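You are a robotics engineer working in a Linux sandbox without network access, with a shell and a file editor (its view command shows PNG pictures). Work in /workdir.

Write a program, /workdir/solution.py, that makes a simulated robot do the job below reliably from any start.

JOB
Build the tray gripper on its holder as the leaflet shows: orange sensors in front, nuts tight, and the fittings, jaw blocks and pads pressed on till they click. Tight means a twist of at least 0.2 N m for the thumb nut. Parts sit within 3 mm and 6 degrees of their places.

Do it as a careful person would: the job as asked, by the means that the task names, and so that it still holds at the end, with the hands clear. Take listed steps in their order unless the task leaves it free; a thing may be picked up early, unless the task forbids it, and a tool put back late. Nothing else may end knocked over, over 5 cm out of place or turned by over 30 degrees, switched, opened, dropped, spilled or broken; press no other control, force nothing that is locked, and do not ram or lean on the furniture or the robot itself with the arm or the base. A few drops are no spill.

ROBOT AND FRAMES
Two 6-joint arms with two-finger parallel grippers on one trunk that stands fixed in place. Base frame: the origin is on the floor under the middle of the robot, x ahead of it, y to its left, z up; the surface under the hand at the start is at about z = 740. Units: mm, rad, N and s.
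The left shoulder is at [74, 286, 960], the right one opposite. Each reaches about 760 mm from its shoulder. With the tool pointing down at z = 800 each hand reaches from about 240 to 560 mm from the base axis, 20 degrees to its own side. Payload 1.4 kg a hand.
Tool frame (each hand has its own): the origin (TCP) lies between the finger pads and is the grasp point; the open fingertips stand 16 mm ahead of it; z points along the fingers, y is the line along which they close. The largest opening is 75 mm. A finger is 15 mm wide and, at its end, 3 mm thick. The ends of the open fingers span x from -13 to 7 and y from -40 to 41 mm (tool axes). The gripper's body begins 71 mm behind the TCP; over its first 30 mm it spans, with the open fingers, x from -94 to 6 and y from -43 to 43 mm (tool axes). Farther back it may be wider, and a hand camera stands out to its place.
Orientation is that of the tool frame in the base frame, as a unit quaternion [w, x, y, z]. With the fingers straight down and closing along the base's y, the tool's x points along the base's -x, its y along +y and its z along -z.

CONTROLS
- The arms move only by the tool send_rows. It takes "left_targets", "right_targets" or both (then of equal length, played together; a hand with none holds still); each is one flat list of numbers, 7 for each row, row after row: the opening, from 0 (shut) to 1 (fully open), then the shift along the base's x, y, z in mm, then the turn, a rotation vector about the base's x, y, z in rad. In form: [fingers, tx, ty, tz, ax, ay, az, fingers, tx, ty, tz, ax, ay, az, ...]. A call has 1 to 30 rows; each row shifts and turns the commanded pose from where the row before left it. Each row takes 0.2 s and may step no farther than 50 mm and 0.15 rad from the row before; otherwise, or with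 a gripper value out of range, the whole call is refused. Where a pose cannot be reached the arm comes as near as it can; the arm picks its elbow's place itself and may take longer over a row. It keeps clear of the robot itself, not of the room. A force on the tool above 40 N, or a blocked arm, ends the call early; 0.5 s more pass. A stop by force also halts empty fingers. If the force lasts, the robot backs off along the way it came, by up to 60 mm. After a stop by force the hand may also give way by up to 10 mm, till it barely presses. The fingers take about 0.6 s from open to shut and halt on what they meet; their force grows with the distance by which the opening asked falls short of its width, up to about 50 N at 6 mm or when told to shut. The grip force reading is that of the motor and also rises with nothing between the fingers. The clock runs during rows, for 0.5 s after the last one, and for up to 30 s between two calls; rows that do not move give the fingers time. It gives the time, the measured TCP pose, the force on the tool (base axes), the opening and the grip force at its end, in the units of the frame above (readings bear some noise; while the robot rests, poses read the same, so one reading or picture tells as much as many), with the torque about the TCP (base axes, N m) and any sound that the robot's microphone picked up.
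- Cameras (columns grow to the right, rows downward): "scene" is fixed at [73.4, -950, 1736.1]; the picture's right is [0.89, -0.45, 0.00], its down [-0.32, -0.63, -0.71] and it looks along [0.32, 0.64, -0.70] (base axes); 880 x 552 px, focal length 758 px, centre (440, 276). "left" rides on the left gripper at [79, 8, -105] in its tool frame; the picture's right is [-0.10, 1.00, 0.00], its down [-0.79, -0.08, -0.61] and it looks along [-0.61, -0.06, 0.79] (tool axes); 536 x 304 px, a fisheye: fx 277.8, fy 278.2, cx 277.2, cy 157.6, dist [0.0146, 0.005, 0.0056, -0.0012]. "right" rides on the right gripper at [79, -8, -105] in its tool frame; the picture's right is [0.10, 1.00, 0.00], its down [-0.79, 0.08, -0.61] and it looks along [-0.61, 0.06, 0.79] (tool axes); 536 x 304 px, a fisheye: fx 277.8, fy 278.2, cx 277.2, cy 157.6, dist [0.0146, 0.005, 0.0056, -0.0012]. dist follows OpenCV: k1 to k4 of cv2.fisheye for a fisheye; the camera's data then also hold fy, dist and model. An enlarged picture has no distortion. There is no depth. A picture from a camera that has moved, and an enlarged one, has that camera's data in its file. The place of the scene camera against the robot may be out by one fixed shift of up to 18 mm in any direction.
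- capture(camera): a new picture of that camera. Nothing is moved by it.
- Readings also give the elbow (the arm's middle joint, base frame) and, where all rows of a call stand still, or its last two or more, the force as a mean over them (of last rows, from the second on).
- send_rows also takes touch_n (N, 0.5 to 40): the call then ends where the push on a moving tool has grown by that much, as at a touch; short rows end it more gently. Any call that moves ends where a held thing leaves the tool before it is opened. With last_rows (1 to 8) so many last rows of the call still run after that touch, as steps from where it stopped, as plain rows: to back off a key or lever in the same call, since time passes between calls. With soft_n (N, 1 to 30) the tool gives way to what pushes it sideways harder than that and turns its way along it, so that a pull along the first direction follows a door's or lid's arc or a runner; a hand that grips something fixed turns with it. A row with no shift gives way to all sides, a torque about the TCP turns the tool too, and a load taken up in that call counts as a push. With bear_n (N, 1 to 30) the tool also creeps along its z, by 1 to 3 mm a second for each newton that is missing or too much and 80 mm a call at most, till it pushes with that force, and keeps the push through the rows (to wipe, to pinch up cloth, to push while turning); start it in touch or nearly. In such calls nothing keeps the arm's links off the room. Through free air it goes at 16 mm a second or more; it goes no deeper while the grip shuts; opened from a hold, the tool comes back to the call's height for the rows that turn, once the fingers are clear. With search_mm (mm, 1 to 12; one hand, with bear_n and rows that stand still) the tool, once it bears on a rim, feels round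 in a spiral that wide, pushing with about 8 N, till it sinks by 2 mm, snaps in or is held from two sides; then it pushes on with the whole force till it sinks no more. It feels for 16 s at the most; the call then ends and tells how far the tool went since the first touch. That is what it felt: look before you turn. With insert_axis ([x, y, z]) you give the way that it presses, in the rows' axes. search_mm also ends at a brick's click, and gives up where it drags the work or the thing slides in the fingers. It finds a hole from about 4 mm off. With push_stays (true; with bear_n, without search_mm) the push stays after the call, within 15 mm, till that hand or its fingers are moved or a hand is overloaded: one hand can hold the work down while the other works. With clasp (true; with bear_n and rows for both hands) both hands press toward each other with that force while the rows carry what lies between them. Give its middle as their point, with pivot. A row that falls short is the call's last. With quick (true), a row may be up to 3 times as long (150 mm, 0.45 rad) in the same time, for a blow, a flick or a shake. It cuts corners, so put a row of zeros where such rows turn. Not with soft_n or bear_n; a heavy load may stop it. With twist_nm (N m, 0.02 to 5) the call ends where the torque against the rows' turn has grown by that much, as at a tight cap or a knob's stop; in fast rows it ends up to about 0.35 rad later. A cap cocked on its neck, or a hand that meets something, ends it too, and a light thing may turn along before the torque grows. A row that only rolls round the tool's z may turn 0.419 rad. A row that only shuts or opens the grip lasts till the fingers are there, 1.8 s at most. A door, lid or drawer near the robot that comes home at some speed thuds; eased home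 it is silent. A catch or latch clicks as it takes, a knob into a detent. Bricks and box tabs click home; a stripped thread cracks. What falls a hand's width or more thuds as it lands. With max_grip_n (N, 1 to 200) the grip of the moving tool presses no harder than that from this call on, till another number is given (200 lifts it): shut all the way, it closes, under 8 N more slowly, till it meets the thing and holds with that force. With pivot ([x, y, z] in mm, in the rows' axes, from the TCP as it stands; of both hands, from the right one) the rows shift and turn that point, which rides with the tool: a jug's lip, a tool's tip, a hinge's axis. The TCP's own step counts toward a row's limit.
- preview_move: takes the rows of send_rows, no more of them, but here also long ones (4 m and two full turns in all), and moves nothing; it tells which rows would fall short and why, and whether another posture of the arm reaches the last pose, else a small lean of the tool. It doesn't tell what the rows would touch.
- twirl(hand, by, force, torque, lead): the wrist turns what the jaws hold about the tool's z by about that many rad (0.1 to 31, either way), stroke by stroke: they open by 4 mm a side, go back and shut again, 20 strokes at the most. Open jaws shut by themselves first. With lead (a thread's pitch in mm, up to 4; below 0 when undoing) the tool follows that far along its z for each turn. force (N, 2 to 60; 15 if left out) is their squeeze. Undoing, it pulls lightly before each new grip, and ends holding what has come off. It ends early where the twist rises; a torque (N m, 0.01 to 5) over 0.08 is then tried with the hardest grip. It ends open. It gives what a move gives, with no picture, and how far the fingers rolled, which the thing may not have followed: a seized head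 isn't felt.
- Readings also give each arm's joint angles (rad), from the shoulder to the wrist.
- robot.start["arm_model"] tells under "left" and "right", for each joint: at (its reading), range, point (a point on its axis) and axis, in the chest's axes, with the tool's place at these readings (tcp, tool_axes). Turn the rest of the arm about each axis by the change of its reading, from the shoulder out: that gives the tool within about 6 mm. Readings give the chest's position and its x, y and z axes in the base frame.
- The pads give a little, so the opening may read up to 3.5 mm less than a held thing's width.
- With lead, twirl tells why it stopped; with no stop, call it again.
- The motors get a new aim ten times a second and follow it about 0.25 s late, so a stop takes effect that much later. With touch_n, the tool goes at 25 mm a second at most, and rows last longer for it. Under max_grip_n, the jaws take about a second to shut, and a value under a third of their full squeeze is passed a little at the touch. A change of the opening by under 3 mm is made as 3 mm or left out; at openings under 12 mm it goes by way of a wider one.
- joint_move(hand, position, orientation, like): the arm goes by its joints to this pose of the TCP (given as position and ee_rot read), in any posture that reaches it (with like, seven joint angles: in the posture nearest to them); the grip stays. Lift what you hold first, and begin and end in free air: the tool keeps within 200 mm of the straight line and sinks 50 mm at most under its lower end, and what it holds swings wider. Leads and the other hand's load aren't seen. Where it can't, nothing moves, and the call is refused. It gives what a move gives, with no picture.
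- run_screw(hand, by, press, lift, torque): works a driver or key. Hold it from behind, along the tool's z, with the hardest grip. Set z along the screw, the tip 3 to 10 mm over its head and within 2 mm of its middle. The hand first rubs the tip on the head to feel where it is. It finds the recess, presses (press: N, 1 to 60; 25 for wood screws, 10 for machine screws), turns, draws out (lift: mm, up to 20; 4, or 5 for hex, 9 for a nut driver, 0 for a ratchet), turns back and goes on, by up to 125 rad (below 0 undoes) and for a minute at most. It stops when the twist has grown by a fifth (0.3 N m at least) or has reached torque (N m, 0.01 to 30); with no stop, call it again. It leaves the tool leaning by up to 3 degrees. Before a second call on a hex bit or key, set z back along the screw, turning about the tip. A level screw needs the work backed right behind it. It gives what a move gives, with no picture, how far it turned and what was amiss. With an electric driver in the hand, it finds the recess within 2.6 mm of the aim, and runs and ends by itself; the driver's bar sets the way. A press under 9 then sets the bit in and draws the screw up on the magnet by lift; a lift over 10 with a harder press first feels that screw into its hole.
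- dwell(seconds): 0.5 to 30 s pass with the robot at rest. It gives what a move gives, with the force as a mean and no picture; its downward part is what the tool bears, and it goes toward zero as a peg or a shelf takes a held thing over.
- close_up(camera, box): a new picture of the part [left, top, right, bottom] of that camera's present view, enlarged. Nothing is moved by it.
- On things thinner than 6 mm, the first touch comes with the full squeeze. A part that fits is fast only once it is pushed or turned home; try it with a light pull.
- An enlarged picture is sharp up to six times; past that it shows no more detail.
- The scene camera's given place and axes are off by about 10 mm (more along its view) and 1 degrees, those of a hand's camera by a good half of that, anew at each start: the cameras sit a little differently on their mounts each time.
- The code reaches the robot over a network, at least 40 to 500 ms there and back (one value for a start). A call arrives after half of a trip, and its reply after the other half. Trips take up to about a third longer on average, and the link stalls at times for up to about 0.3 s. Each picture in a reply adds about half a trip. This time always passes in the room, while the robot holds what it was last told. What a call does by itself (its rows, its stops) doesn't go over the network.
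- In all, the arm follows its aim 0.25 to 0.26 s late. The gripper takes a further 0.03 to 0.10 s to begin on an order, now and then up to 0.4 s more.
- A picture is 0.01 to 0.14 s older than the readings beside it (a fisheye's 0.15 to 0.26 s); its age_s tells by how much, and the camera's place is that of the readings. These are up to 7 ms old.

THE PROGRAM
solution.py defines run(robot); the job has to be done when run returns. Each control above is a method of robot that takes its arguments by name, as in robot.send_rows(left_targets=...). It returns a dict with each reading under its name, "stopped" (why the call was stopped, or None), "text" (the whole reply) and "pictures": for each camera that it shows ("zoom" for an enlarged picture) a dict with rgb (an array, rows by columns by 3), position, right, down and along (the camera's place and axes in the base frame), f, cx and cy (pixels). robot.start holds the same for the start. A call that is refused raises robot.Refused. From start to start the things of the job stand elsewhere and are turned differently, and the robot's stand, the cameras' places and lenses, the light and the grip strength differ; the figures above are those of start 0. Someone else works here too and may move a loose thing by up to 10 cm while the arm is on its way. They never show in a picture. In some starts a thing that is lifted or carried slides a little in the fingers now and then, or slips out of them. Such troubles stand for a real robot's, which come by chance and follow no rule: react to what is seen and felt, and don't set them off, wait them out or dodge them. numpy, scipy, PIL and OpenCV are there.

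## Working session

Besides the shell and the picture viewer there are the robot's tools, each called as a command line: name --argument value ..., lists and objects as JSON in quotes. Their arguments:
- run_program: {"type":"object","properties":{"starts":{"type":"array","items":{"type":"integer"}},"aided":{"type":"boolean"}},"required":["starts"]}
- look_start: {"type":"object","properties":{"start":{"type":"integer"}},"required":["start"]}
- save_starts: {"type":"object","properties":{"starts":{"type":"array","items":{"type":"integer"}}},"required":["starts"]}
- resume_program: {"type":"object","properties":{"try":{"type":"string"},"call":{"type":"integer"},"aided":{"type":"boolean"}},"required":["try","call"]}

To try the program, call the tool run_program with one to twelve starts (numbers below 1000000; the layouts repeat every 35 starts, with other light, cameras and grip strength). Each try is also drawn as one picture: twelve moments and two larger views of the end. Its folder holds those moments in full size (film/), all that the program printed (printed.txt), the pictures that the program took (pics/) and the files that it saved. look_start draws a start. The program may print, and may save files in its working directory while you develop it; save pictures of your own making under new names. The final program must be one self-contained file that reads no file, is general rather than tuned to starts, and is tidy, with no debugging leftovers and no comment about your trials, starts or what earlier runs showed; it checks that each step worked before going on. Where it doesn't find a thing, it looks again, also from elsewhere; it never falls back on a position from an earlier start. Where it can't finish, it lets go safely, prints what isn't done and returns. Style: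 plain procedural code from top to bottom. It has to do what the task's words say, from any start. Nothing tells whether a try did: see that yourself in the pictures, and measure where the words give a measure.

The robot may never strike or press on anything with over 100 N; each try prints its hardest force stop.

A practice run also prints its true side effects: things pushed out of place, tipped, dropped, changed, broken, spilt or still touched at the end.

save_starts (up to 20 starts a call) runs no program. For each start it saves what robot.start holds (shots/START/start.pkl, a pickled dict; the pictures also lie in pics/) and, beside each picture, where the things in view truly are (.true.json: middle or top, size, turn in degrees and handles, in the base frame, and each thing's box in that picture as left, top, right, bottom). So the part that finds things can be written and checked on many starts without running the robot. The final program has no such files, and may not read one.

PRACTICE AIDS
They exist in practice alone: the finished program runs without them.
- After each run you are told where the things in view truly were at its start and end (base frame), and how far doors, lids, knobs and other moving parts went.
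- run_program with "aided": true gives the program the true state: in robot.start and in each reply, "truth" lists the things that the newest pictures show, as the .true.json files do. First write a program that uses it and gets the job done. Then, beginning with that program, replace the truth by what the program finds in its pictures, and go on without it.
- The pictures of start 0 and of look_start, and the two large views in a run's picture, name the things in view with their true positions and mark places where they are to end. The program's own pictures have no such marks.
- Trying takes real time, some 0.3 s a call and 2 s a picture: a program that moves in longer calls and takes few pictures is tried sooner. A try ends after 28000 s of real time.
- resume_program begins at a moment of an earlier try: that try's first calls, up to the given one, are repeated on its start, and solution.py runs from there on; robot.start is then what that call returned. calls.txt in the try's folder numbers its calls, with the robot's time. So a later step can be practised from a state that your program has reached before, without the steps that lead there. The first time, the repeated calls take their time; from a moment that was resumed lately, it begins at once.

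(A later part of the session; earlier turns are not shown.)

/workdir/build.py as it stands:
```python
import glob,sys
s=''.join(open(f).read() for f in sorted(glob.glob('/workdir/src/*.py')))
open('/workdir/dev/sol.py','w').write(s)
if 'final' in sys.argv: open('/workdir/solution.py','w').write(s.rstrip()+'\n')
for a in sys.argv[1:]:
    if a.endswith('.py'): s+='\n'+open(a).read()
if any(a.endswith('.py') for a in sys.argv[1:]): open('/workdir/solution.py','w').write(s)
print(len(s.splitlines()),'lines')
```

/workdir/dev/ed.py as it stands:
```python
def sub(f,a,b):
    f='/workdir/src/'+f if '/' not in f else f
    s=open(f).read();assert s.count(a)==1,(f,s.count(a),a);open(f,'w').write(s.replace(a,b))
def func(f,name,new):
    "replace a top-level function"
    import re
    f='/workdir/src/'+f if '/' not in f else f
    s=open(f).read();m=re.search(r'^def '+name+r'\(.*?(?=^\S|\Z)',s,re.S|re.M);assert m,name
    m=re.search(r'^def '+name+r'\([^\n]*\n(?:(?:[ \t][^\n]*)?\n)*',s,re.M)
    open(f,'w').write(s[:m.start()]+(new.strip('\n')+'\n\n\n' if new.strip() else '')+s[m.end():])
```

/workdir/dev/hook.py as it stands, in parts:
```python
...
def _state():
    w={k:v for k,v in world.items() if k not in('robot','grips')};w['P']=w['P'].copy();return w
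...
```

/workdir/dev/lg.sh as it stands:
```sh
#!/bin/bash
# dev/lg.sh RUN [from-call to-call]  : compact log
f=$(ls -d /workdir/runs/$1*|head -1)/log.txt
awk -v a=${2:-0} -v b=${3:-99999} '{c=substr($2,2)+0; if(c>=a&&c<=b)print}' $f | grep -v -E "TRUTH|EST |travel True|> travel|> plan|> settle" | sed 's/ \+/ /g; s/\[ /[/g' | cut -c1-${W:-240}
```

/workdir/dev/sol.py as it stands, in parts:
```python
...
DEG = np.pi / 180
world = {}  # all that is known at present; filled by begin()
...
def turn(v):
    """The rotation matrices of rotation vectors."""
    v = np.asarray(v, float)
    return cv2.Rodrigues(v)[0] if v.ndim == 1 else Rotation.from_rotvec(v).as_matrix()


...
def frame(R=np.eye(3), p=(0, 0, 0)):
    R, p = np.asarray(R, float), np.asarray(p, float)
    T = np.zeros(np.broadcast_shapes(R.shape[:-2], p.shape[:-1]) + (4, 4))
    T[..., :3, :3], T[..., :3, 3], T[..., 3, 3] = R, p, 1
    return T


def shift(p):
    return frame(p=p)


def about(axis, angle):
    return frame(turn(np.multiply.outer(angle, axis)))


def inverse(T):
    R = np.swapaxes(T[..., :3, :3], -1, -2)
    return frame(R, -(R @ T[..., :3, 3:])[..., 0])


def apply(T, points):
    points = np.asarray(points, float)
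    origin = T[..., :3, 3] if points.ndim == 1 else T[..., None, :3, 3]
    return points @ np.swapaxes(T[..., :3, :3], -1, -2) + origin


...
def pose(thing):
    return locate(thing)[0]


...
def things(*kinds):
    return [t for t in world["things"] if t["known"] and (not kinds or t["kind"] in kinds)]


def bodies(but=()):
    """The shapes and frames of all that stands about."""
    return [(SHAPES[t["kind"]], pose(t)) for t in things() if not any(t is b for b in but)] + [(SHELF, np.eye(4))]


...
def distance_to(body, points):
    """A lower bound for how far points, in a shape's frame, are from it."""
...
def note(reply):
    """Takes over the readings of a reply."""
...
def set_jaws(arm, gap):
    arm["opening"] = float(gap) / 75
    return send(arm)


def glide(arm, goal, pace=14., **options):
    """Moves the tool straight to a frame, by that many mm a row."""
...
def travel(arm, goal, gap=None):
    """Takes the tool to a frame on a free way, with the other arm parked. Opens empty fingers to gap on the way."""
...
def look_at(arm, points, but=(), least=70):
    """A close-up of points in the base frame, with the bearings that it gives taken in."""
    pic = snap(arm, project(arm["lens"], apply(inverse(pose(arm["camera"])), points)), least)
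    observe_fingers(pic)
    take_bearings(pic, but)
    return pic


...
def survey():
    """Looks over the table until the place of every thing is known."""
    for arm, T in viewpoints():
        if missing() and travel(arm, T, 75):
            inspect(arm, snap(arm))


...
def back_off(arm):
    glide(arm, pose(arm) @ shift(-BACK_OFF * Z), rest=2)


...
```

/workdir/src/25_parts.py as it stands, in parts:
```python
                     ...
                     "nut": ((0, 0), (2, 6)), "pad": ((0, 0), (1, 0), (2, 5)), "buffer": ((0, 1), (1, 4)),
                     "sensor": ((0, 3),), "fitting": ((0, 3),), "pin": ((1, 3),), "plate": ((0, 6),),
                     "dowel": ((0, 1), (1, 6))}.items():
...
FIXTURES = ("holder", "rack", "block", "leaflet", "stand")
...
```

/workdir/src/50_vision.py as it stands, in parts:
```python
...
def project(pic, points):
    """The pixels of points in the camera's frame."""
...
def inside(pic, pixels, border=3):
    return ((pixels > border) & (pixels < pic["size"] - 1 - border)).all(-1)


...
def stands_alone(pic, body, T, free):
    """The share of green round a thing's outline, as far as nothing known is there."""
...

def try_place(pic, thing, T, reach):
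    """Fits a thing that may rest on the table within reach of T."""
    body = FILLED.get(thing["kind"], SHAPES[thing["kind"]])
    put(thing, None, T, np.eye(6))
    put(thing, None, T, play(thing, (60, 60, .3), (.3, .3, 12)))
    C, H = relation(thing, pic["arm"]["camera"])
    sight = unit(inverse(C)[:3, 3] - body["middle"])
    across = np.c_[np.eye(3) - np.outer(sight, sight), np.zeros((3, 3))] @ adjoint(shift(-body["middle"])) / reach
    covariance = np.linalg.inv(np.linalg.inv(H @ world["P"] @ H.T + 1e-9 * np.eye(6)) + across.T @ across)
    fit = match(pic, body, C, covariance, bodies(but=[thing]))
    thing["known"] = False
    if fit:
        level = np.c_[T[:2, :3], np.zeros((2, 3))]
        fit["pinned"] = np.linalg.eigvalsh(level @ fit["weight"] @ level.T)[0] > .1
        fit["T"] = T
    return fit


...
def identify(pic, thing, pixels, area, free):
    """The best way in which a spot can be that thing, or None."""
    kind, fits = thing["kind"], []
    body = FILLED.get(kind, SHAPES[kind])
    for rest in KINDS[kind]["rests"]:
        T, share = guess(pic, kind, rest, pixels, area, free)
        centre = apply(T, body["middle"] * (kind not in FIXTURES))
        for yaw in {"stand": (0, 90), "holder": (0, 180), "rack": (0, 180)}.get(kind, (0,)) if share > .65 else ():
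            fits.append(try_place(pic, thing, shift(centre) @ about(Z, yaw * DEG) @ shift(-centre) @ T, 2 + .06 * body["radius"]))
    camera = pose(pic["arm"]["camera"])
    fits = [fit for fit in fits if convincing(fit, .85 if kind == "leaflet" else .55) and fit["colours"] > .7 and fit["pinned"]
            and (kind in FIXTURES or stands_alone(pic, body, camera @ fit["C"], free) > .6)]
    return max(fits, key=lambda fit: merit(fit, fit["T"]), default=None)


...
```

View /workdir/tmp/a.png

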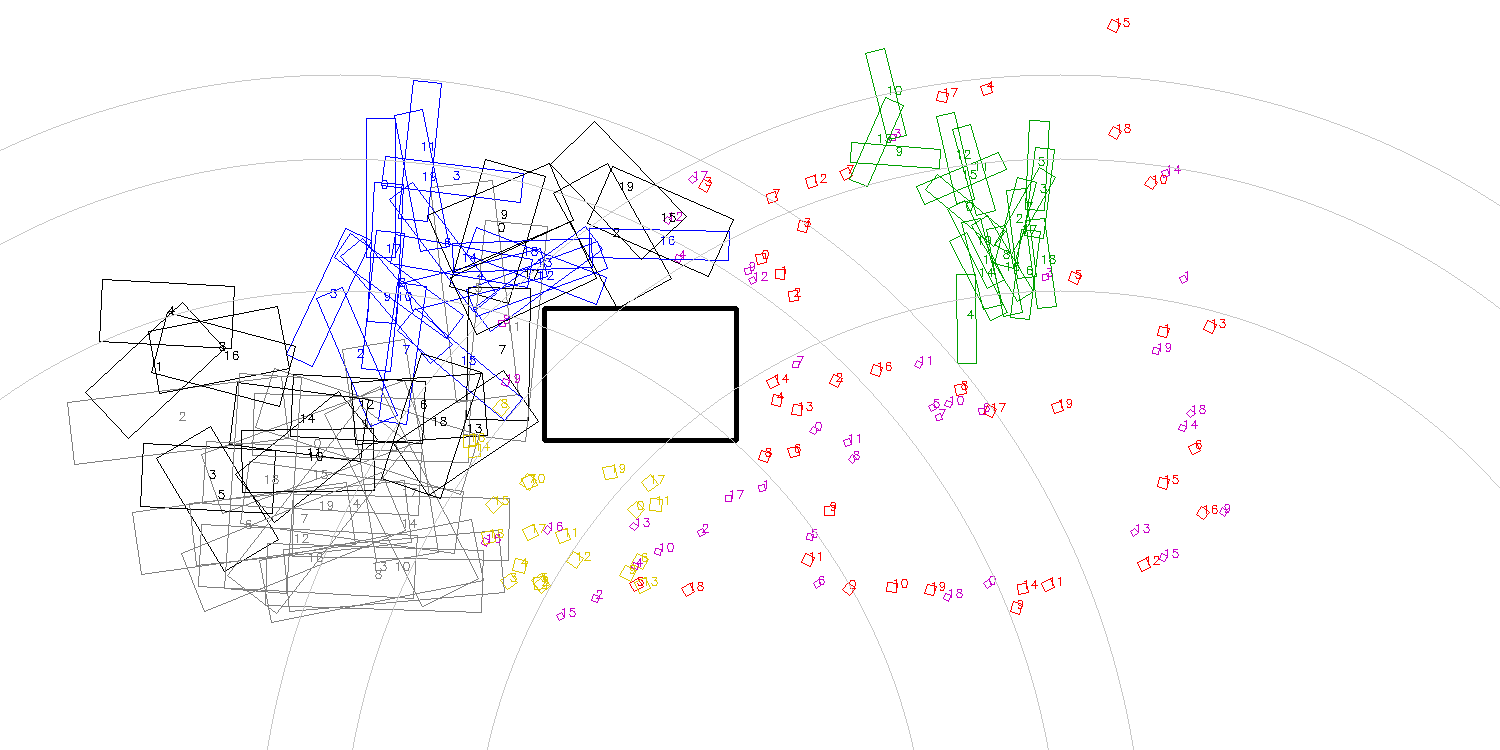

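```bash
cd /workdir && W=210 dev/lg.sh 017_start1 262 314 | grep -v -E "check_load|fit (nut|buffer|dowel|pad|rack|stand|fitting)" | cut -c1-190
```

```text
 588.3 c262 PIC 102 r zoom f979
 588.4 c262 fit block n44 e0.98 c0.62 s22.1 [0.5 -2. -1.4] 0.1deg
 588.4 c262 fit block wobble n44 e0.98 c0.80 s2.0 [0.6 -2. -1.5] 0.2deg
 588.5 c262 fit pin n51 e0.88 c1.00 s0.5 [0.1 -0. -0.1] 0.4deg
 588.5 c262 < take True 
 588.5 c262 > install right pin
 588.5 c262 > bring right pin
 595.2 c263 send_ r n16 o0 [-8.8 279.1 77.5] -> t464.4 [475.3, -55.7, 848.7] F [0.2, -0.1, -0.7] T [0.03, -0.03, -0.01] gap 12.7 50.4 
 596.8 c264 PIC 103 r zoom f874
 596.9 c264 fit jaw n67 e0.82 c0.97 s5.3 [0.9 -0.1 -0.2] 0.6deg
 596.9 c264 fit pin n51 e1.00 c0.77 s1.3 [-0.1 -0. 0.2] 0.4deg
 598.8 c265 PIC 104 l zoom f1229
 598.9 c265 fit holder n54 e0.85 c1.00 s4.9 [1.5 2.8 -1.1] 0.4deg
 598.9 c265 fit block n78 e0.88 c0.84 s5.2 [-0.3 0.3 -1.2] 0.4deg
 598.9 c265 fit head n67 e0.91 c1.00 s1.1 [-0.1 0. 0.1] 0.3deg
 598.9 c265 fit plate n96 e0.86 c1.00 s6.9 [0.6 0.1 0.3] 0.9deg
 599.0 c265 fit jaw n137 e0.75 c1.00 s2.6 [0.5 -0.6 -0.4] 0.3deg
 599.0 c265 fit pin n18 e0.83 c0.73 s1.6 [-0.9 -0.2 0.4] 0.1deg
 599.0 c265 < bring [0. 0. 0.] yaw-30.0 tilt0.0 
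 601.2 c266 send_ r n3 o0 [-0. 25. -0.3] -> t467.4 [474.9, -30.9, 848.2] F [-0.4, -0.2, -1.1] T [0.02, -0.04, 0.04] gap 12.7 50.4 
 602.7 c267 PIC 105 r zoom f977
 602.7 c267 fit plate n14 e1.00 c1.00 s22.3 [-0.6 1.6 0.5] 0.3deg
 602.7 c267 fit plate wobble n14 e1.00 c1.00 s1.4 [-0.8 1.6 0.5] 0.5deg
 602.8 c267 fit jaw n75 e0.95 c0.77 s1.6 [0.2 0.2 0. ] 0.5deg
 604.4 c268 send_ r n2 o0 [0. 3.1 0.6] -> t469.5 [475.3, -28.1, 848.4] F [-0.8, 0.0, 0.4] T [0.03, 0.01, 0.02] gap 12.7 51.2 
 605.6 c269 send_ r n2 o0 [-0.5 -0.2 0. ] -> t470.8 [475.3, -28.1, 848.5] F [-0.2, 0.2, -0.9] T [0.01, 0.01, 0.01] gap 12.7 51.1 
 605.6 c269 > enter right pin
 605.6 c269 > push_in right pin 5
 608.9 c270 send_ r n13 o0 [0.3 37. 0.2] {'touch_n': 5} -> t472.5 [476.1, -24.0, 848.6] F [0.7, 1.2, 0.4] T [-0.01, 0.0, -0.04] gap 12.7 51.1 row 4: TOUCH 
 608.9 c270 < push_in 22.72 [1.8 0. 22.7] yaw-29.8 tilt0.7
 608.9 c270 > push_in right pin 9
 614.3 c271 send_ r n13 o0 [0.3 37.5 0.2] {'touch_n': 9} -> t475.5 [476.1, -0.1, 848.5] F [0.4, 0.2, 0.7] T [-0.02, 0.01, 0.01] gap 12.7 50.5 row 11: TOUCH 
 614.3 c271 < push_in -1.31 [1.3 -0.2 -1.3] yaw-30.0 tilt0.6
 614.3 c271 < enter True 
 616.1 c272 send_ r n1 o24 [0. 0. 0.] -> t476.8 [475.4, 0.3, 848.5] F [0.7, 0.2, 0.2] T [0.02, 0.0, 0.0] gap 23.8 0.1 
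 618.8 c273 send_ r n5 o24 [-32.8 -18.6 18.1] -> t478.6 [441.7, -18.1, 865.4] F [1.2, 0.5, -0.6] T [0.0, -0.01, 0.02] gap 23.8 0.1 
 618.8 c273 > seated right pin pin [0. 0. 0.] yaw-30.0 tilt0.0
 618.8 c273 > look_at_seat right pin pin arr
 620.3 c274 PIC 106 r zoom f945
 620.4 c274 fit head n31 e0.55 c0.75 s0.6 [-0.3 0.5 0.6] 0.2deg
 620.4 c274 fit head wobble n33 e0.64 c0.60 s0.5 [-1. 0.5 0.9] 0.4deg
 620.4 c274 fit plate n21 e0.81 c1.00 s7.1 [-0.1 0.8 0. ] 0.5deg
 620.4 c274 fit jaw n68 e0.88 c0.94 s14.1 [1. -0. -0.6] 0.7deg
 620.5 c274 fit sensor n71 e0.68 c1.00 s6.0 [0.3 -0.6 -0.1] 0.6deg
 620.5 c274 fit pin n34 e0.76 c1.00 s0.5 [0.1 -0.1 -0.1] 0.4deg
 620.5 c274 fit pin wide n34 e0.85 c1.00 s3.0 [2.1 -0.1 -1.1] 5.9deg
 620.5 c274 < look_at_seat True [0. 0. 0.1] yaw-30.0 tilt0.2
 620.5 c274 < seated True [0. 0. 0.1] yaw-30.0 tilt0.2
 620.5 c274 < install True 
 620.5 c274 < fit_part True 
 620.5 c274 SNAP call 273
 620.5 c274 > fit_part pin
 620.6 c274 < plan leg [488. -224. 764.] cost8.5 left w14 finalTrue [481.2 164.2 844.5] yaw-178.8 tilt90.0
 620.6 c274 > take pin leg
 624.0 c275 send_ r n17 o24 [-156.3 -376. 144.4] -> t483.9 [285.1, -393.8, 1010.7] F [0.0, 0.0, -0.4] T [0.0, 0.03, 0.01] gap 23.8 0.0 
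 627.4 c276 send_ l n24 o24 [188.1 -574.7 -194.6] -> t489.7 [478.2, -175.7, 812.0] F [0.8, 0.5, -0.2] T [0.0, 0.01, 0.02] gap 24.4 0.0 
 629.0 c277 PIC 107 l zoom f990
 629.1 c277 fit block n70 e0.96 c0.79 s7.5 [-1.6 -1.7 1.6] 0.6deg
 629.1 c277 fit pin n40 e0.85 c1.00 s2.1 [-0.1 0.2 0.1] 1.7deg
 629.1 c277 fit pin wide n40 e0.95 c1.00 s1.6 [-0. 1.4 0.5] 1.7deg
 631.0 c278 send_ l n6 o24 [3.5 -30.1 -28.1] -> t492.7 [482.1, -205.6, 783.7] F [-1.5, 1.9, 0.1] T [-0.01, -0.03, 0.03] gap 24.4 0.0 
 632.5 c279 PIC 108 l zoom f1006
 632.5 c279 fit block n42 e0.52 c0.09 s5.3 [-0.2 -1.4 1.3] 0.2deg
 632.6 c279 fit block wobble n47 e0.83 c0.11 s3.4 [-3.8 -4. 1.3] 1.1deg
 632.6 c279 fit pin n37 e0.97 c1.00 s0.5 [-0.3 0.7 0.4] 0.5deg
 633.9 c280 send_ l n2 o24 [-2.9 -2.9 -0.7] -> t494.7 [480.4, -208.9, 784.3] F [-0.5, 1.5, 0.7] T [0.01, -0.03, 0.0] gap 24.4 0.1 
 634.8 c281 send_ l n2 o24 [0.2 0.5 -1.2] -> t495.9 [479.8, -207.5, 781.9] F [0.7, -0.2, -0.2] T [0.0, -0.01, -0.03] gap 24.4 0.0 
 636.4 c282 send_ l n1 o0 [0. 0. 0.] -> t497.2 [480.0, -208.0, 781.8] F [0.4, -1.4, 1.4] T [0.04, 0.02, -0.01] gap 12.4 50.9 
 638.4 c283 send_ l n4 o0 [-0.3 37.5 -1.4] -> t498.9 [478.5, -170.4, 777.4] F [0.4, -1.3, -0.1] T [0.05, 0.0, 0.02] gap 12.4 50.9 
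 640.1 c284 PIC 109 l zoom f999
 640.1 c284 fit block n19 e0.95 c1.00 s0.4 [0.3 -0.4 0.4] 0.1deg
 640.1 c284 fit pin n15 e0.93 c0.94 s7.9 [-0.5 0.1 1.1] 0.4deg
 640.1 c284 < take True 
 640.1 c284 > install left pin
 640.1 c284 > bring left pin
 640.5 c284 < travel False 
 643.1 c285 PIC 110 l zoom f305
 643.2 c285 fit block n21 e1.00 c1.00 s0.4 [0. -0.1 0.1] 0.0deg
 643.2 c285 fit pin n16 e0.62 c1.00 s0.4 [-0. 0.1 -0. ] 0.5deg
 643.2 c285 fit pin wide n13 e0.62 c1.00 s0.9 [0.3 2.9 -1.3] 4.7deg
 643.3 c285 fit pin wide n16 e0.75 c1.00 s1.9 [-0.2 5.9 0.6] 1.1deg
 643.7 c285 < travel False 
 646.0 c286 PIC 111 l zoom f304
 646.0 c286 fit block n22 e1.00 c1.00 s0.2 [-0. -0.1 0. ] 0.0deg
 646.1 c286 fit pin n17 e0.71 c1.00 s0.2 [0. -0. -0.1] 0.5deg
 646.1 c286 fit pin wide n14 e0.71 c1.00 s0.9 [0.3 2.7 -1.3] 4.5deg
 646.1 c286 fit pin wide n14 e0.79 c1.00 s1.1 [0.5 4.7 -1.9] 7.3deg
 646.6 c286 < travel False 
 649.1 c287 PIC 112 l zoom f304
 649.2 c287 fit block n21 e0.90 c1.00 s0.3 [-0. -0.1 0. ] 0.0deg
 649.3 c287 fit pin n16 e0.69 c1.00 s0.1 [0. 0.1 -0.1] 0.5deg
 649.3 c287 fit pin wide n14 e0.71 c1.00 s0.9 [0.3 2.6 -1.3] 4.4deg
 649.3 c287 fit pin wide n14 e0.71 c1.00 s0.9 [0.5 4.2 -1.9] 6.9deg
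 649.3 c287 < bring None 
 649.3 c287 < install False 
 649.3 c287 > put_away left
 649.4 c287 > set_down left [290. -236.2 742.6] yaw-90.0 tilt80.0
 652.7 c288 send_ l n10 o0 [-192.8 -29.9 19. ] -> t506.4 [286.0, -200.0, 800.9] F [0.3, 0.1, 1.1] T [0.03, -0.01, -0.03] gap 12.4 50.8 
 653.9 c289 send_ l n3 o0 [0.7 -0.2 -6.3] -> t507.9 [287.0, -200.4, 794.0] F [-0.7, 0.1, 0.1] T [0.02, 0.03, 0.0] gap 12.4 50.8 
 655.4 c290 PIC 113 l zoom f1001
 655.4 c290 fit pin n15 e1.00 c1.00 s0.3 [-0.1 0.2 -0. ] 0.4deg
 656.9 c291 send_ l n3 o0 [-1.6 0.5 -25.1] -> t510.0 [285.4, -199.4, 768.7] F [0.4, 1.2, 0.3] T [-0.01, 0.0, -0.05] gap 12.4 51.0 
 658.1 c292 send_ l n4 o0 [0. 0. -9.] {'touch_n': 4} -> t511.5 [286.1, -199.9, 767.5] F [0.5, -0.2, 1.1] T [0.0, -0.01, -0.03] gap 12.4 51.0 row 3: TOUCH 
 658.8 c293 send_ l n1 o24 [0. 0. 0.] -> t512.5 [285.5, -200.2, 766.9] F [-0.9, 0.5, 0.7] T [-0.01, 0.0, -0.02] gap 24.4 0.2 
 659.8 c294 send_ l n5 o24 [-0.1 24.9 33.6] -> t514.4 [285.2, -175.6, 799.0] F [0.3, -1.2, -0.1] T [-0.02, -0.03, 0.01] gap 24.4 0.0 
 659.8 c294 < set_down True 
 659.8 c294 < put_away True 
 659.9 c294 < plan leg [289. -216. 746.] cost8.9 left w14 finalTrue [481.3 164.2 844.5] yaw-178.8 tilt90.0
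 659.9 c294 > take pin leg
 661.0 c295 send_ l n3 o24 [2.1 0.3 1.7] -> t516.0 [286.7, -175.4, 801.1] F [-0.2, 0.1, 0.4] T [-0.02, 0.0, 0.01] gap 24.4 0.1 
 662.5 c296 PIC 114 l zoom f992
 662.5 c296 fit pin n50 e0.52 c0.90 s0.8 [0.7 1.6 0.2] 0.3deg
 662.5 c296 fit pin wide n61 e0.87 c1.00 s11.8 [1. -0.7 3.1] 11.3deg
 663.6 c297 send_ l n4 o24 [-1. 1.1 -12.8] -> t518.3 [286.9, -173.3, 787.6] F [-0.1, -0.8, -0.6] T [0.01, -0.04, 0.0] gap 24.4 0.0 
 664.7 c298 send_ l n5 o24 [0.9 -23.9 -21. ] -> t520.2 [287.8, -196.6, 768.4] F [-0.8, 1.3, -0.2] T [0.02, -0.03, -0.01] gap 24.4 0.0 
 666.1 c299 PIC 115 l zoom f1003
 666.2 c299 fit pin n40 e0.85 c1.00 s7.8 [-0.8 1.8 2.1] 0.3deg
 666.2 c299 fit pin wide n40 e0.85 c1.00 s2.7 [-0.8 2.1 2.2] 0.3deg
 667.1 c300 send_ l n2 o24 [-3.8 -1.3 -1.5] -> t522.2 [283.6, -199.0, 767.6] F [-0.1, -0.3, 0.8] T [0.02, 0.01, -0.01] gap 24.4 0.0 
 668.3 c301 send_ l n2 o24 [2. 0.9 -1.2] -> t523.4 [285.6, -199.1, 766.6] F [-0.6, 1.2, 0.9] T [-0.02, 0.06, -0.01] gap 24.4 0.1 
 669.3 c302 send_ l n1 o0 [0. 0. 0.] -> t524.8 [285.8, -198.9, 766.7] F [0.2, 0.3, -0.2] T [0.0, 0.01, -0.02] gap 12.5 50.7 
 670.5 c303 send_ l n3 o0 [-0.1 0.1 29.7] -> t526.2 [284.6, -198.0, 793.9] F [0.4, -1.0, -0.4] T [-0.04, 0.0, 0.0] gap 12.5 51.1 
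 672.0 c304 PIC 116 l zoom f998
 672.1 c304 fit pin n17 e1.00 c1.00 s8.9 [-0.3 1.2 1.3] 0.7deg
 672.1 c304 < take True 
 672.1 c304 > install left pin
 672.1 c304 > bring left pin
 677.3 c305 send_ l n20 o0 [187.1 452.8 64.2] -> t532.0 [471.6, 254.2, 858.0] F [0.0, 0.1, 1.2] T [0.0, -0.01, 0.0] gap 12.5 51.0 
 678.8 c306 PIC 117 l zoom f1007
 678.9 c306 fit holder n38 e0.84 c1.00 s3.6 [0.3 -0.5 0.6] 0.3deg
 678.9 c306 fit head n40 e0.75 c1.00 s2.7 [-0.1 0.6 0.1] 0.2deg
 678.9 c306 fit jaw n42 e0.86 c1.00 s1.9 [-0.2 -0.2 -0. ] 0.3deg
 679.0 c306 fit pin n17 e0.88 c1.00 s1.6 [-0.3 1.3 0.2] 0.4deg
 681.1 c307 PIC 118 r zoom f1114
 681.1 c307 fit holder n142 e0.84 c0.81 s0.9 [-0. 0. -0.5] 0.3deg
 681.2 c307 fit holder wobble n143 e0.85 c0.81 s0.8 [0.2 0.4 -0.6] 0.3deg
 681.2 c307 fit head n74 e0.93 c1.00 s4.7 [0.1 -0. 0.2] 0.6deg
 681.2 c307 fit plate n112 e0.96 c1.00 s2.8 [0.1 0.5 -0.5] 0.9deg
 681.2 c307 fit plate n108 e0.72 c1.00 s3.7 [0.5 -0.1 0.1] 0.4deg
 681.2 c307 fit jaw n120 e0.84 c1.00 s4.4 [-0.4 0.2 -0.3] 0.1deg
 681.3 c307 < bring [0. 0. 0.] yaw-135.0 tilt0.0 
 682.9 c308 send_ l n3 o0 [-0.8 -23.6 -1.9] -> t535.3 [470.5, 230.8, 856.1] F [0.2, 0.7, 0.3] T [0.0, 0.02, -0.03] gap 12.5 51.3 
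 684.3 c309 PIC 119 l zoom f1014
 684.4 c309 fit head n35 e0.83 c1.00 s1.5 [0.1 0.6 0.1] 0.1deg
 684.4 c309 fit plate n15 e0.80 c1.00 s5.0 [0.4 0.2 0.6] 0.1deg
 684.4 c309 fit jaw n34 e0.88 c1.00 s2.0 [-0.2 -0.1 -0.1] 0.2deg
 686.1 c310 send_ l n2 o0 [0.4 -1.2 0.2] -> t537.5 [471.0, 229.9, 856.4] F [0.3, -0.1, -0.1] T [0.05, -0.03, 0.01] gap 12.5 50.7 
 687.1 c311 send_ l n2 o0 [0.9 -0.4 -0.2] -> t538.7 [472.6, 229.3, 857.7] F [1.2, 0.4, -0.9] T [0.02, 0.05, -0.03] gap 12.5 50.6 
 687.1 c311 > enter left pin
 687.1 c311 > push_in left pin 5
 690.4 c312 send_ l n13 o0 [0.7 -36.9 -0. ] {'touch_n': 5} -> t540.8 [475.6, 225.7, 854.3] F [-1.6, 0.0, -0.4] T [0.0, -0.01, 0.06] gap 12.5 51.3 row 6: TOUCH 
 690.4 c312 < push_in 23.77 [4.5 3.2 23.8] yaw-134.9 tilt2.4
 724.4 c313 send_ l n2 o0 [0. 0. 0.] {'bear_n': 9, 'search_mm': 4, 'insert_axis': [0.02, -1.0, -0.0]} -> t558.5 [478.0, 218.4, 851.9] F [-2.1, 8.5, 0.3] T [0.06, -0.01, 0.06] gap 12.5 50.9 {
 724.4 c313 TEXT the left tool went since the first touch: [1.1, -2.1, -1.7]
 724.4 c313 > push_in left pin 5
 727.8 c314 send_ l n10 o0 [0.6 -28. -0. ] {'touch_n': 5} -> t560.0 [478.1, 221.0, 850.2] F [0.0, 0.7, -0.2] T [0.07, 0.01, 0.03] gap 12.5 50.7 row 3: TOUCH 
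 727.8 c314 < push_in 21.02 [10.2 11.7 21. ] yaw-133.7 tilt10.0
 727.8 c314 > push_in left pin 9
```

```bash
cd /workdir/dev && python3 - <<'E'
from ed import *
sub('50_vision.py','''            and (kind in FIXTURES or stands_alone(pic, body, camera @ fit["C"], free) > .6)]''','''            and (kind in FIXTURES or has_room(pic, body, camera @ fit["C"]) and stands_alone(pic, body, camera @ fit["C"], free) > .6)]''')
sub('50_vision.py','''def try_place(''','''def has_room(pic, body, T):
    """Whether a shape at T is mostly within the picture and runs through nothing else."""
    points = apply(T, np.vstack([body["edges"][::2, :3], body["patches"][::2, :3]]))
    shown = inside(pic, project(pic, apply(inverse(pose(pic["arm"]["camera"])), points))).mean()
    return shown > .55 and all(distance_to(other, apply(inverse(U), points)).min() > -4 for other, U in bodies())


def try_place(''')
sub('25_parts.py','"pin": ((1, 3),)','"pin": ((0, 2),)')
E
cat > e2.py <<'E'
def main():
    survey()
    os.makedirs('/workdir/surv',exist_ok=True);pickle.dump(_state(),open('/workdir/surv/%s.pkl'%os.getcwd().split('start')[-1],'wb'))
    if not os.getcwd().endswith(('start3','start4')): return
    H=things('holder')[0];arm=world['right'];rows=[]
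    T=pose(H)@shift((0,-42,80))@about(Y,150*DEG)
    travel(arm,T@shift(-42*Z),30);look_at(arm,apply(pose(H),[[0,-42,80],[0,0,40]]));T=pose(H)@shift((0,-42,80))@about(Y,150*DEG)
    glide(arm,T);set_jaws(arm,0);cmd=arm['read'].copy();rob=world['robot'];at=np.zeros(6)
    for off in [np.zeros(6)]+[s*np.eye(6)[i]*(7 if i<3 else .05) for i in range(6) for s in (1,-1)]+[np.zeros(6)]:
        r=rob.send_rows(right_targets=[0,*map(float,(off-at)/2)]*2+[0.]*21);at=off;note(r)
        rows.append((frame(turn(off[3:])@cmd[:3,:3],cmd[:3,3]+off[:3]),arm['read'].copy(),np.r_[r['right_force'],r['right_torque']],r['right_joint angles']))
    pickle.dump(rows,open('stiff.pkl','wb'));set_jaws(arm,30);back_off(arm)
E
cd .. && python3 build.py dev/hook.py dev/e2.py
```

```text
2038 lines
```

run_program --starts '[3,4,5,6,7,8,9,10,11]'

```text
start 3: the program ran to its end; ended at 76 s after 54 calls; force stops 0; side effects: none; picture: runs/018_start3/film.png
truly, at the start (base frame, mm): adapter plate middle [344.0, 410.0, 745.0], turned -93.0 degrees; gripper head middle [367.0, 258.0, 760.0], turned -171.0 degrees; dowel pin middle [628.0, -161.0, 755.0], turned -6.0 degrees; finger plate middle [490.0, -143.0, 799.0], turned -90.0 degrees; lock pin middle [435.0, -274.0, 764.0], turned 90.0 degrees; tray sensor middle [301.0, -254.0, 768.0], turned -90.0 degrees; rubber buffer middle [588.0, -4.0, 757.0], turned -121.0 degrees; dowel pin middle [512.0, -288.0, 755.0], turned -174.0 degrees; finger plate middle [490.0, -186.0, 799.0], turned -90.0 degrees; lock pin middle [435.0, -326.0, 764.0], turned 90.0 degrees; tray sensor middle [349.0, -254.0, 768.0], turned -90.0 degrees; rubber buffer middle [554.0, -86.0, 756.0], turned 79.0 degrees; thumb nut middle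 [258.0, 159.0, 747.0], turned 36.0 degrees; air fitting middle [301.0, -206.0, 763.0], turned -90.0 degrees; jaw block middle [593.0, 206.0, 752.0], turned -7.0 degrees; finger pad middle [582.0, -283.0, 749.0], turned -97.0 degrees
truly, at the end (base frame, mm): adapter plate middle [344.0, 410.0, 745.0], turned -93.0 degrees; gripper head middle [367.0, 258.0, 760.0], turned -171.0 degrees; dowel pin middle [628.0, -161.0, 755.0], turned -6.0 degrees; finger plate middle [490.0, -143.0, 799.0], turned -90.0 degrees; lock pin middle [435.0, -274.0, 764.0], turned 90.0 degrees; tray sensor middle [301.0, -254.0, 768.0], turned -90.0 degrees; rubber buffer middle [588.0, -4.0, 757.0], turned -121.0 degrees; dowel pin middle [512.0, -288.0, 755.0], turned -174.0 degrees; finger plate middle [490.0, -186.0, 799.0], turned -90.0 degrees; lock pin middle [435.0, -326.0, 764.0], turned 90.0 degrees; tray sensor middle [349.0, -254.0, 768.0], turned -90.0 degrees; rubber buffer middle [554.0, -86.0, 756.0], turned 79.0 degrees; thumb nut middle [258.0, 159.0, 747.0], turned 36.0 degrees; air fitting middle [301.0, -206.0, 763.0], turned -90.0 degrees; jaw block middle [593.0, 206.0, 752.0], turned -7.0 degrees; finger pad middle [582.0, -283.0, 749.0], turned -97.0 degrees
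missing []
real 142 s, clock 76, calls 54, pics 24

start 4: the program ran to its end; ended at 78 s after 51 calls; force stops 0; side effects: none; picture: runs/018_start4/film.png
truly, at the start (base frame, mm): adapter plate middle [481.0, 344.0, 745.0], turned -93.0 degrees; gripper head middle [320.0, 190.0, 760.0], turned -98.0 degrees; dowel pin middle [271.0, -46.0, 755.0], turned 162.0 degrees; finger plate middle [490.0, -243.0, 799.0], turned -90.0 degrees; lock pin middle [435.0, -374.0, 764.0], turned 90.0 degrees; tray sensor middle [301.0, -354.0, 768.0], turned -90.0 degrees; rubber buffer middle [409.0, -164.0, 757.0], turned -11.0 degrees; dowel pin middle [527.0, -82.0, 755.0], turned 66.0 degrees; finger plate middle [490.0, -286.0, 799.0], turned -90.0 degrees; lock pin middle [435.0, -426.0, 764.0], turned 90.0 degrees; tray sensor middle [349.0, -354.0, 768.0], turned -90.0 degrees; rubber buffer middle [668.0, -339.0, 756.0], turned 107.0 degrees; thumb nut middle [271.0, 50.0, 747.0], turned -15.0 degrees; air fitting middle [301.0, -306.0, 763.0], turned -90.0 degrees; jaw block middle [510.0, 86.0, 752.0], turned 14.0 degrees; finger pad middle [477.0, -322.0, 749.0], turned -89.0 degrees
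truly, at the end (base frame, mm): adapter plate middle [481.0, 344.0, 745.0], turned -93.0 degrees; gripper head middle [320.0, 190.0, 760.0], turned -98.0 degrees; dowel pin middle [271.0, -46.0, 755.0], turned 162.0 degrees; finger plate middle [490.0, -243.0, 799.0], turned -90.0 degrees; lock pin middle [435.0, -374.0, 764.0], turned 90.0 degrees; tray sensor middle [301.0, -354.0, 768.0], turned -90.0 degrees; rubber buffer middle [409.0, -164.0, 757.0], turned -11.0 degrees; dowel pin middle [527.0, -82.0, 755.0], turned 66.0 degrees; finger plate middle [490.0, -286.0, 799.0], turned -90.0 degrees; lock pin middle [435.0, -426.0, 764.0], turned 90.0 degrees; tray sensor middle [349.0, -354.0, 768.0], turned -90.0 degrees; rubber buffer middle [668.0, -339.0, 756.0], turned 107.0 degrees; thumb nut middle [271.0, 50.0, 747.0], turned -15.0 degrees; air fitting middle [301.0, -306.0, 763.0], turned -90.0 degrees; jaw block middle [510.0, 86.0, 752.0], turned 14.0 degrees; finger pad middle [477.0, -322.0, 749.0], turned -89.0 degrees
missing []
real 131 s, clock 78, calls 51, pics 23

start 5: the program ran to its end; ended at 44 s after 31 calls; force stops 0; side effects: none; picture: runs/018_start5/film.png
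truly, at the start (base frame, mm): adapter plate middle [427.0, 452.0, 745.0], turned 31.0 degrees; gripper head middle [600.0, 238.0, 760.0], turned -173.0 degrees; dowel pin middle [395.0, -42.0, 755.0], turned 171.0 degrees; finger plate middle [590.0, -93.0, 799.0], turned -90.0 degrees; lock pin middle [535.0, -224.0, 764.0], turned 90.0 degrees; tray sensor middle [401.0, -204.0, 768.0], turned -90.0 degrees; rubber buffer middle [611.0, -262.0, 757.0], turned 70.0 degrees; dowel pin middle [503.0, -144.0, 755.0], turned -56.0 degrees; finger plate middle [590.0, -137.0, 799.0], turned -90.0 degrees; lock pin middle [535.0, -276.0, 764.0], turned 90.0 degrees; tray sensor middle [449.0, -204.0, 768.0], turned -90.0 degrees; rubber buffer middle [355.0, 103.0, 756.0], turned 32.0 degrees; thumb nut middle [358.0, 183.0, 747.0], turned 127.0 degrees; air fitting middle [401.0, -156.0, 763.0], turned -90.0 degrees; jaw block middle [595.0, 359.0, 756.0], turned -115.0 degrees; finger pad middle [705.0, -231.0, 749.0], turned -93.0 degrees
truly, at the end (base frame, mm): adapter plate middle [427.0, 452.0, 745.0], turned 31.0 degrees; gripper head middle [600.0, 238.0, 760.0], turned -173.0 degrees; dowel pin middle [395.0, -42.0, 755.0], turned 171.0 degrees; finger plate middle [590.0, -93.0, 799.0], turned -90.0 degrees; lock pin middle [535.0, -224.0, 764.0], turned 90.0 degrees; tray sensor middle [401.0, -204.0, 768.0], turned -90.0 degrees; rubber buffer middle [611.0, -262.0, 757.0], turned 70.0 degrees; dowel pin middle [503.0, -144.0, 755.0], turned -56.0 degrees; finger plate middle [590.0, -137.0, 799.0], turned -90.0 degrees; lock pin middle [535.0, -276.0, 764.0], turned 90.0 degrees; tray sensor middle [449.0, -204.0, 768.0], turned -90.0 degrees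; rubber buffer middle [355.0, 103.0, 756.0], turned 32.0 degrees; thumb nut middle [358.0, 183.0, 747.0], turned 127.0 degrees; air fitting middle [401.0, -156.0, 763.0], turned -90.0 degrees; jaw block middle [595.0, 359.0, 756.0], turned -115.0 degrees; finger pad middle [705.0, -231.0, 749.0], turned -93.0 degrees
missing []
real 80 s, clock 41, calls 31, pics 22

start 6: the program ran to its end; ended at 47 s after 36 calls; force stops 0; side effects: none; picture: runs/018_start6/film.png
truly, at the start (base frame, mm): adapter plate middle [452.0, 284.0, 745.0], turned -86.0 degrees; gripper head middle [352.0, 430.0, 760.0], turned -82.0 degrees; dowel pin middle [306.0, -48.0, 755.0], turned -146.0 degrees; finger plate middle [540.0, -93.0, 799.0], turned -90.0 degrees; lock pin middle [485.0, -224.0, 764.0], turned 90.0 degrees; tray sensor middle [351.0, -204.0, 768.0], turned -90.0 degrees; rubber buffer middle [416.0, -28.0, 757.0], turned -76.0 degrees; dowel pin middle [450.0, -185.0, 755.0], turned -88.0 degrees; finger plate middle [540.0, -137.0, 799.0], turned -90.0 degrees; lock pin middle [485.0, -276.0, 764.0], turned 90.0 degrees; tray sensor middle [399.0, -204.0, 768.0], turned -90.0 degrees; rubber buffer middle [419.0, -362.0, 756.0], turned -155.0 degrees; thumb nut middle [325.0, 100.0, 747.0], turned -120.0 degrees; air fitting middle [351.0, -156.0, 763.0], turned -90.0 degrees; jaw block middle [587.0, 264.0, 752.0], turned 127.0 degrees; finger pad middle [564.0, -221.0, 749.0], turned -97.0 degrees
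truly, at the end (base frame, mm): adapter plate middle [452.0, 284.0, 745.0], turned -86.0 degrees; gripper head middle [352.0, 430.0, 760.0], turned -82.0 degrees; dowel pin middle [306.0, -48.0, 755.0], turned -146.0 degrees; finger plate middle [540.0, -93.0, 799.0], turned -90.0 degrees; lock pin middle [485.0, -224.0, 764.0], turned 90.0 degrees; tray sensor middle [351.0, -204.0, 768.0], turned -90.0 degrees; rubber buffer middle [416.0, -28.0, 757.0], turned -76.0 degrees; dowel pin middle [450.0, -185.0, 755.0], turned -88.0 degrees; finger plate middle [540.0, -137.0, 799.0], turned -90.0 degrees; lock pin middle [485.0, -276.0, 764.0], turned 90.0 degrees; tray sensor middle [399.0, -204.0, 768.0], turned -90.0 degrees; rubber buffer middle [419.0, -362.0, 756.0], turned -155.0 degrees; thumb nut middle [325.0, 100.0, 747.0], turned -120.0 degrees; air fitting middle [351.0, -156.0, 763.0], turned -90.0 degrees; jaw block middle [587.0, 264.0, 752.0], turned 127.0 degrees; finger pad middle [564.0, -221.0, 749.0], turned -97.0 degrees
missing []
real 114 s, clock 46, calls 36, pics 26

start 7: the program ran to its end; ended at 46 s after 29 calls; force stops 0; side effects: none; picture: runs/018_start7/film.png
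truly, at the start (base frame, mm): adapter plate middle [448.0, 118.0, 745.0], turned 179.0 degrees; gripper head middle [307.0, 283.0, 760.0], turned -84.0 degrees; dowel pin middle [439.0, -130.0, 755.0], turned 86.0 degrees; finger plate middle [490.0, -193.0, 799.0], turned -90.0 degrees; lock pin middle [435.0, -324.0, 764.0], turned 90.0 degrees; tray sensor middle [301.0, -304.0, 768.0], turned -90.0 degrees; rubber buffer middle [598.0, -172.0, 757.0], turned -60.0 degrees; dowel pin middle [395.0, -249.0, 755.0], turned -163.0 degrees; finger plate middle [490.0, -237.0, 799.0], turned -90.0 degrees; lock pin middle [435.0, -376.0, 764.0], turned 90.0 degrees; tray sensor middle [349.0, -304.0, 768.0], turned -90.0 degrees; rubber buffer middle [578.0, -110.0, 756.0], turned 16.0 degrees; thumb nut middle [341.0, 93.0, 747.0], turned 142.0 degrees; air fitting middle [301.0, -256.0, 763.0], turned -90.0 degrees; jaw block middle [448.0, 198.0, 756.0], turned -98.0 degrees; finger pad middle [567.0, -321.0, 749.0], turned -120.0 degrees
truly, at the end (base frame, mm): adapter plate middle [448.0, 118.0, 745.0], turned 179.0 degrees; gripper head middle [307.0, 283.0, 760.0], turned -84.0 degrees; dowel pin middle [439.0, -130.0, 755.0], turned 86.0 degrees; finger plate middle [490.0, -193.0, 799.0], turned -90.0 degrees; lock pin middle [435.0, -324.0, 764.0], turned 90.0 degrees; tray sensor middle [301.0, -304.0, 768.0], turned -90.0 degrees; rubber buffer middle [598.0, -172.0, 757.0], turned -60.0 degrees; dowel pin middle [395.0, -249.0, 755.0], turned -163.0 degrees; finger plate middle [490.0, -237.0, 799.0], turned -90.0 degrees; lock pin middle [435.0, -376.0, 764.0], turned 90.0 degrees; tray sensor middle [349.0, -304.0, 768.0], turned -90.0 degrees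; rubber buffer middle [578.0, -110.0, 756.0], turned 16.0 degrees; thumb nut middle [341.0, 93.0, 747.0], turned 142.0 degrees; air fitting middle [301.0, -256.0, 763.0], turned -90.0 degrees; jaw block middle [448.0, 198.0, 756.0], turned -98.0 degrees; finger pad middle [567.0, -321.0, 749.0], turned -120.0 degrees
missing []
real 81 s, clock 45, calls 29, pics 20

start 8: the program ran to its end; ended at 55 s after 40 calls; force stops 0; side effects: none; picture: runs/018_start8/film.png
truly, at the start (base frame, mm): adapter plate middle [451.0, 301.0, 745.0], turned -79.0 degrees; gripper head middle [261.0, 171.0, 760.0], turned 88.0 degrees; dowel pin middle [360.0, -227.0, 755.0], turned -40.0 degrees; finger plate middle [490.0, -243.0, 799.0], turned -90.0 degrees; lock pin middle [435.0, -374.0, 764.0], turned 90.0 degrees; tray sensor middle [301.0, -354.0, 768.0], turned -90.0 degrees; rubber buffer middle [418.0, -317.0, 757.0], turned -168.0 degrees; dowel pin middle [473.0, 65.0, 755.0], turned 93.0 degrees; finger plate middle [490.0, -287.0, 799.0], turned -90.0 degrees; lock pin middle [435.0, -426.0, 764.0], turned 90.0 degrees; tray sensor middle [349.0, -354.0, 768.0], turned -90.0 degrees; rubber buffer middle [362.0, -154.0, 756.0], turned 161.0 degrees; thumb nut middle [403.0, 66.0, 747.0], turned -42.0 degrees; air fitting middle [301.0, -306.0, 763.0], turned -90.0 degrees; jaw block middle [504.0, 151.0, 752.0], turned -36.0 degrees; finger pad middle [527.0, -352.0, 749.0], turned 121.0 degrees
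truly, at the end (base frame, mm): adapter plate middle [451.0, 301.0, 745.0], turned -79.0 degrees; gripper head middle [261.0, 171.0, 760.0], turned 88.0 degrees; dowel pin middle [360.0, -227.0, 755.0], turned -40.0 degrees; finger plate middle [490.0, -243.0, 799.0], turned -90.0 degrees; lock pin middle [435.0, -374.0, 764.0], turned 90.0 degrees; tray sensor middle [301.0, -354.0, 768.0], turned -90.0 degrees; rubber buffer middle [418.0, -317.0, 757.0], turned -168.0 degrees; dowel pin middle [473.0, 65.0, 755.0], turned 93.0 degrees; finger plate middle [490.0, -287.0, 799.0], turned -90.0 degrees; lock pin middle [435.0, -426.0, 764.0], turned 90.0 degrees; tray sensor middle [349.0, -354.0, 768.0], turned -90.0 degrees; rubber buffer middle [362.0, -154.0, 756.0], turned 161.0 degrees; thumb nut middle [403.0, 66.0, 747.0], turned -42.0 degrees; air fitting middle [301.0, -306.0, 763.0], turned -90.0 degrees; jaw block middle [504.0, 151.0, 752.0], turned -36.0 degrees; finger pad middle [527.0, -352.0, 749.0], turned 121.0 degrees
missing []
real 122 s, clock 53, calls 40, pics 30

start 9: the program ran to its end; ended at 50 s after 32 calls; force stops 0; side effects: none; picture: runs/018_start9/film.png
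truly, at the start (base frame, mm): adapter plate middle [561.0, 116.0, 745.0], turned -67.0 degrees; gripper head middle [386.0, 232.0, 760.0], turned 88.0 degrees; dowel pin middle [316.0, -486.0, 755.0], turned -33.0 degrees; finger plate middle [490.0, -193.0, 799.0], turned -90.0 degrees; lock pin middle [435.0, -324.0, 764.0], turned 90.0 degrees; tray sensor middle [301.0, -304.0, 768.0], turned -90.0 degrees; rubber buffer middle [236.0, -314.0, 757.0], turned -18.0 degrees; dowel pin middle [517.0, -90.0, 755.0], turned 99.0 degrees; finger plate middle [490.0, -236.0, 799.0], turned -90.0 degrees; lock pin middle [435.0, -376.0, 764.0], turned 90.0 degrees; tray sensor middle [349.0, -304.0, 768.0], turned -90.0 degrees; rubber buffer middle [317.0, -158.0, 751.0], turned -179.0 degrees; thumb nut middle [265.0, 10.0, 747.0], turned 63.0 degrees; air fitting middle [301.0, -256.0, 763.0], turned -90.0 degrees; jaw block middle [492.0, 214.0, 756.0], turned -96.0 degrees; finger pad middle [613.0, -213.0, 749.0], turned -4.0 degrees
truly, at the end (base frame, mm): adapter plate middle [561.0, 116.0, 745.0], turned -67.0 degrees; gripper head middle [386.0, 232.0, 760.0], turned 88.0 degrees; dowel pin middle [316.0, -486.0, 755.0], turned -33.0 degrees; finger plate middle [490.0, -193.0, 799.0], turned -90.0 degrees; lock pin middle [435.0, -324.0, 764.0], turned 90.0 degrees; tray sensor middle [301.0, -304.0, 768.0], turned -90.0 degrees; rubber buffer middle [236.0, -314.0, 757.0], turned -18.0 degrees; dowel pin middle [517.0, -90.0, 755.0], turned 99.0 degrees; finger plate middle [490.0, -236.0, 799.0], turned -90.0 degrees; lock pin middle [435.0, -376.0, 764.0], turned 90.0 degrees; tray sensor middle [349.0, -304.0, 768.0], turned -90.0 degrees;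 rubber buffer middle [317.0, -158.0, 751.0], turned -179.0 degrees; thumb nut middle [265.0, 10.0, 747.0], turned 63.0 degrees; air fitting middle [301.0, -256.0, 763.0], turned -90.0 degrees; jaw block middle [492.0, 214.0, 756.0], turned -96.0 degrees; finger pad middle [613.0, -213.0, 749.0], turned -4.0 degrees
missing []
real 97 s, clock 49, calls 32, pics 23

start 10: the program ran to its end; ended at 38 s after 28 calls; force stops 0; side effects: none; picture: runs/018_start10/film.png
truly, at the start (base frame, mm): adapter plate middle [359.0, 277.0, 745.0], turned -89.0 degrees; gripper head middle [267.0, 205.0, 760.0], turned -85.0 degrees; dowel pin middle [406.0, -257.0, 755.0], turned -18.0 degrees; finger plate middle [490.0, -193.0, 799.0], turned -90.0 degrees; lock pin middle [435.0, -324.0, 764.0], turned 90.0 degrees; tray sensor middle [301.0, -304.0, 768.0], turned -90.0 degrees; rubber buffer middle [253.0, -210.0, 757.0], turned 84.0 degrees; dowel pin middle [283.0, -15.0, 755.0], turned -13.0 degrees; finger plate middle [490.0, -237.0, 799.0], turned -90.0 degrees; lock pin middle [435.0, -376.0, 764.0], turned 90.0 degrees; tray sensor middle [349.0, -304.0, 768.0], turned -90.0 degrees; rubber buffer middle [590.0, -426.0, 756.0], turned 145.0 degrees; thumb nut middle [341.0, 92.0, 747.0], turned -68.0 degrees; air fitting middle [301.0, -256.0, 763.0], turned -90.0 degrees; jaw block middle [492.0, 203.0, 752.0], turned -50.0 degrees; finger pad middle [664.0, -205.0, 749.0], turned -76.0 degrees
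truly, at the end (base frame, mm): adapter plate middle [359.0, 277.0, 745.0], turned -89.0 degrees; gripper head middle [267.0, 205.0, 760.0], turned -85.0 degrees; dowel pin middle [406.0, -257.0, 755.0], turned -18.0 degrees; finger plate middle [490.0, -193.0, 799.0], turned -90.0 degrees; lock pin middle [435.0, -324.0, 764.0], turned 90.0 degrees; tray sensor middle [301.0, -304.0, 768.0], turned -90.0 degrees; rubber buffer middle [253.0, -210.0, 757.0], turned 84.0 degrees; dowel pin middle [283.0, -15.0, 755.0], turned -13.0 degrees; finger plate middle [490.0, -237.0, 799.0], turned -90.0 degrees; lock pin middle [435.0, -376.0, 764.0], turned 90.0 degrees; tray sensor middle [349.0, -304.0, 768.0], turned -90.0 degrees; rubber buffer middle [590.0, -426.0, 756.0], turned 145.0 degrees; thumb nut middle [341.0, 92.0, 747.0], turned -68.0 degrees; air fitting middle [301.0, -256.0, 763.0], turned -90.0 degrees; jaw block middle [492.0, 203.0, 752.0], turned -50.0 degrees; finger pad middle [664.0, -205.0, 749.0], turned -76.0 degrees
missing []
real 93 s, clock 37, calls 28, pics 20

start 11: the program ran to its end; ended at 70 s after 43 calls; force stops 0; side effects: none; picture: runs/018_start11/film.png
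truly, at the start (base frame, mm): adapter plate middle [412.0, 328.0, 745.0], turned -51.0 degrees; gripper head middle [517.0, 162.0, 760.0], turned 174.0 degrees; dowel pin middle [424.0, -123.0, 755.0], turned 110.0 degrees; finger plate middle [540.0, -143.0, 799.0], turned -90.0 degrees; lock pin middle [485.0, -274.0, 764.0], turned 90.0 degrees; tray sensor middle [351.0, -254.0, 768.0], turned -90.0 degrees; rubber buffer middle [305.0, -290.0, 757.0], turned -63.0 degrees; dowel pin middle [489.0, -182.0, 755.0], turned -125.0 degrees; finger plate middle [540.0, -186.0, 799.0], turned -90.0 degrees; tray sensor middle [399.0, -254.0, 768.0], turned -90.0 degrees; rubber buffer middle [326.0, -90.0, 756.0], turned 159.0 degrees; thumb nut middle [346.0, 114.0, 747.0], turned -71.0 degrees; air fitting middle [351.0, -206.0, 763.0], turned -90.0 degrees; jaw block middle [667.0, 233.0, 756.0], turned -96.0 degrees; finger pad middle [651.0, -228.0, 749.0], turned 106.0 degrees; thumb nut middle [372.0, 37.0, 747.0], turned -4.0 degrees
truly, at the end (base frame, mm): adapter plate middle [412.0, 328.0, 745.0], turned -51.0 degrees; gripper head middle [517.0, 162.0, 760.0], turned 174.0 degrees; dowel pin middle [424.0, -123.0, 755.0], turned 110.0 degrees; finger plate middle [540.0, -143.0, 799.0], turned -90.0 degrees; lock pin middle [485.0, -274.0, 764.0], turned 90.0 degrees; tray sensor middle [351.0, -254.0, 768.0], turned -90.0 degrees; rubber buffer middle [305.0, -290.0, 757.0], turned -63.0 degrees; dowel pin middle [489.0, -182.0, 755.0], turned -125.0 degrees; finger plate middle [540.0, -186.0, 799.0], turned -90.0 degrees; lock pin middle [485.0, -326.0, 764.0], turned 90.0 degrees; tray sensor middle [399.0, -254.0, 768.0], turned -90.0 degrees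; rubber buffer middle [326.0, -90.0, 756.0], turned 159.0 degrees; thumb nut middle [346.0, 114.0, 747.0], turned -71.0 degrees; air fitting middle [351.0, -206.0, 763.0], turned -90.0 degrees; jaw block middle [667.0, 233.0, 756.0], turned -96.0 degrees; finger pad middle [651.0, -228.0, 749.0], turned 106.0 degrees
missing ['dowel']
real 142 s, clock 69, calls 43, pics 31
```

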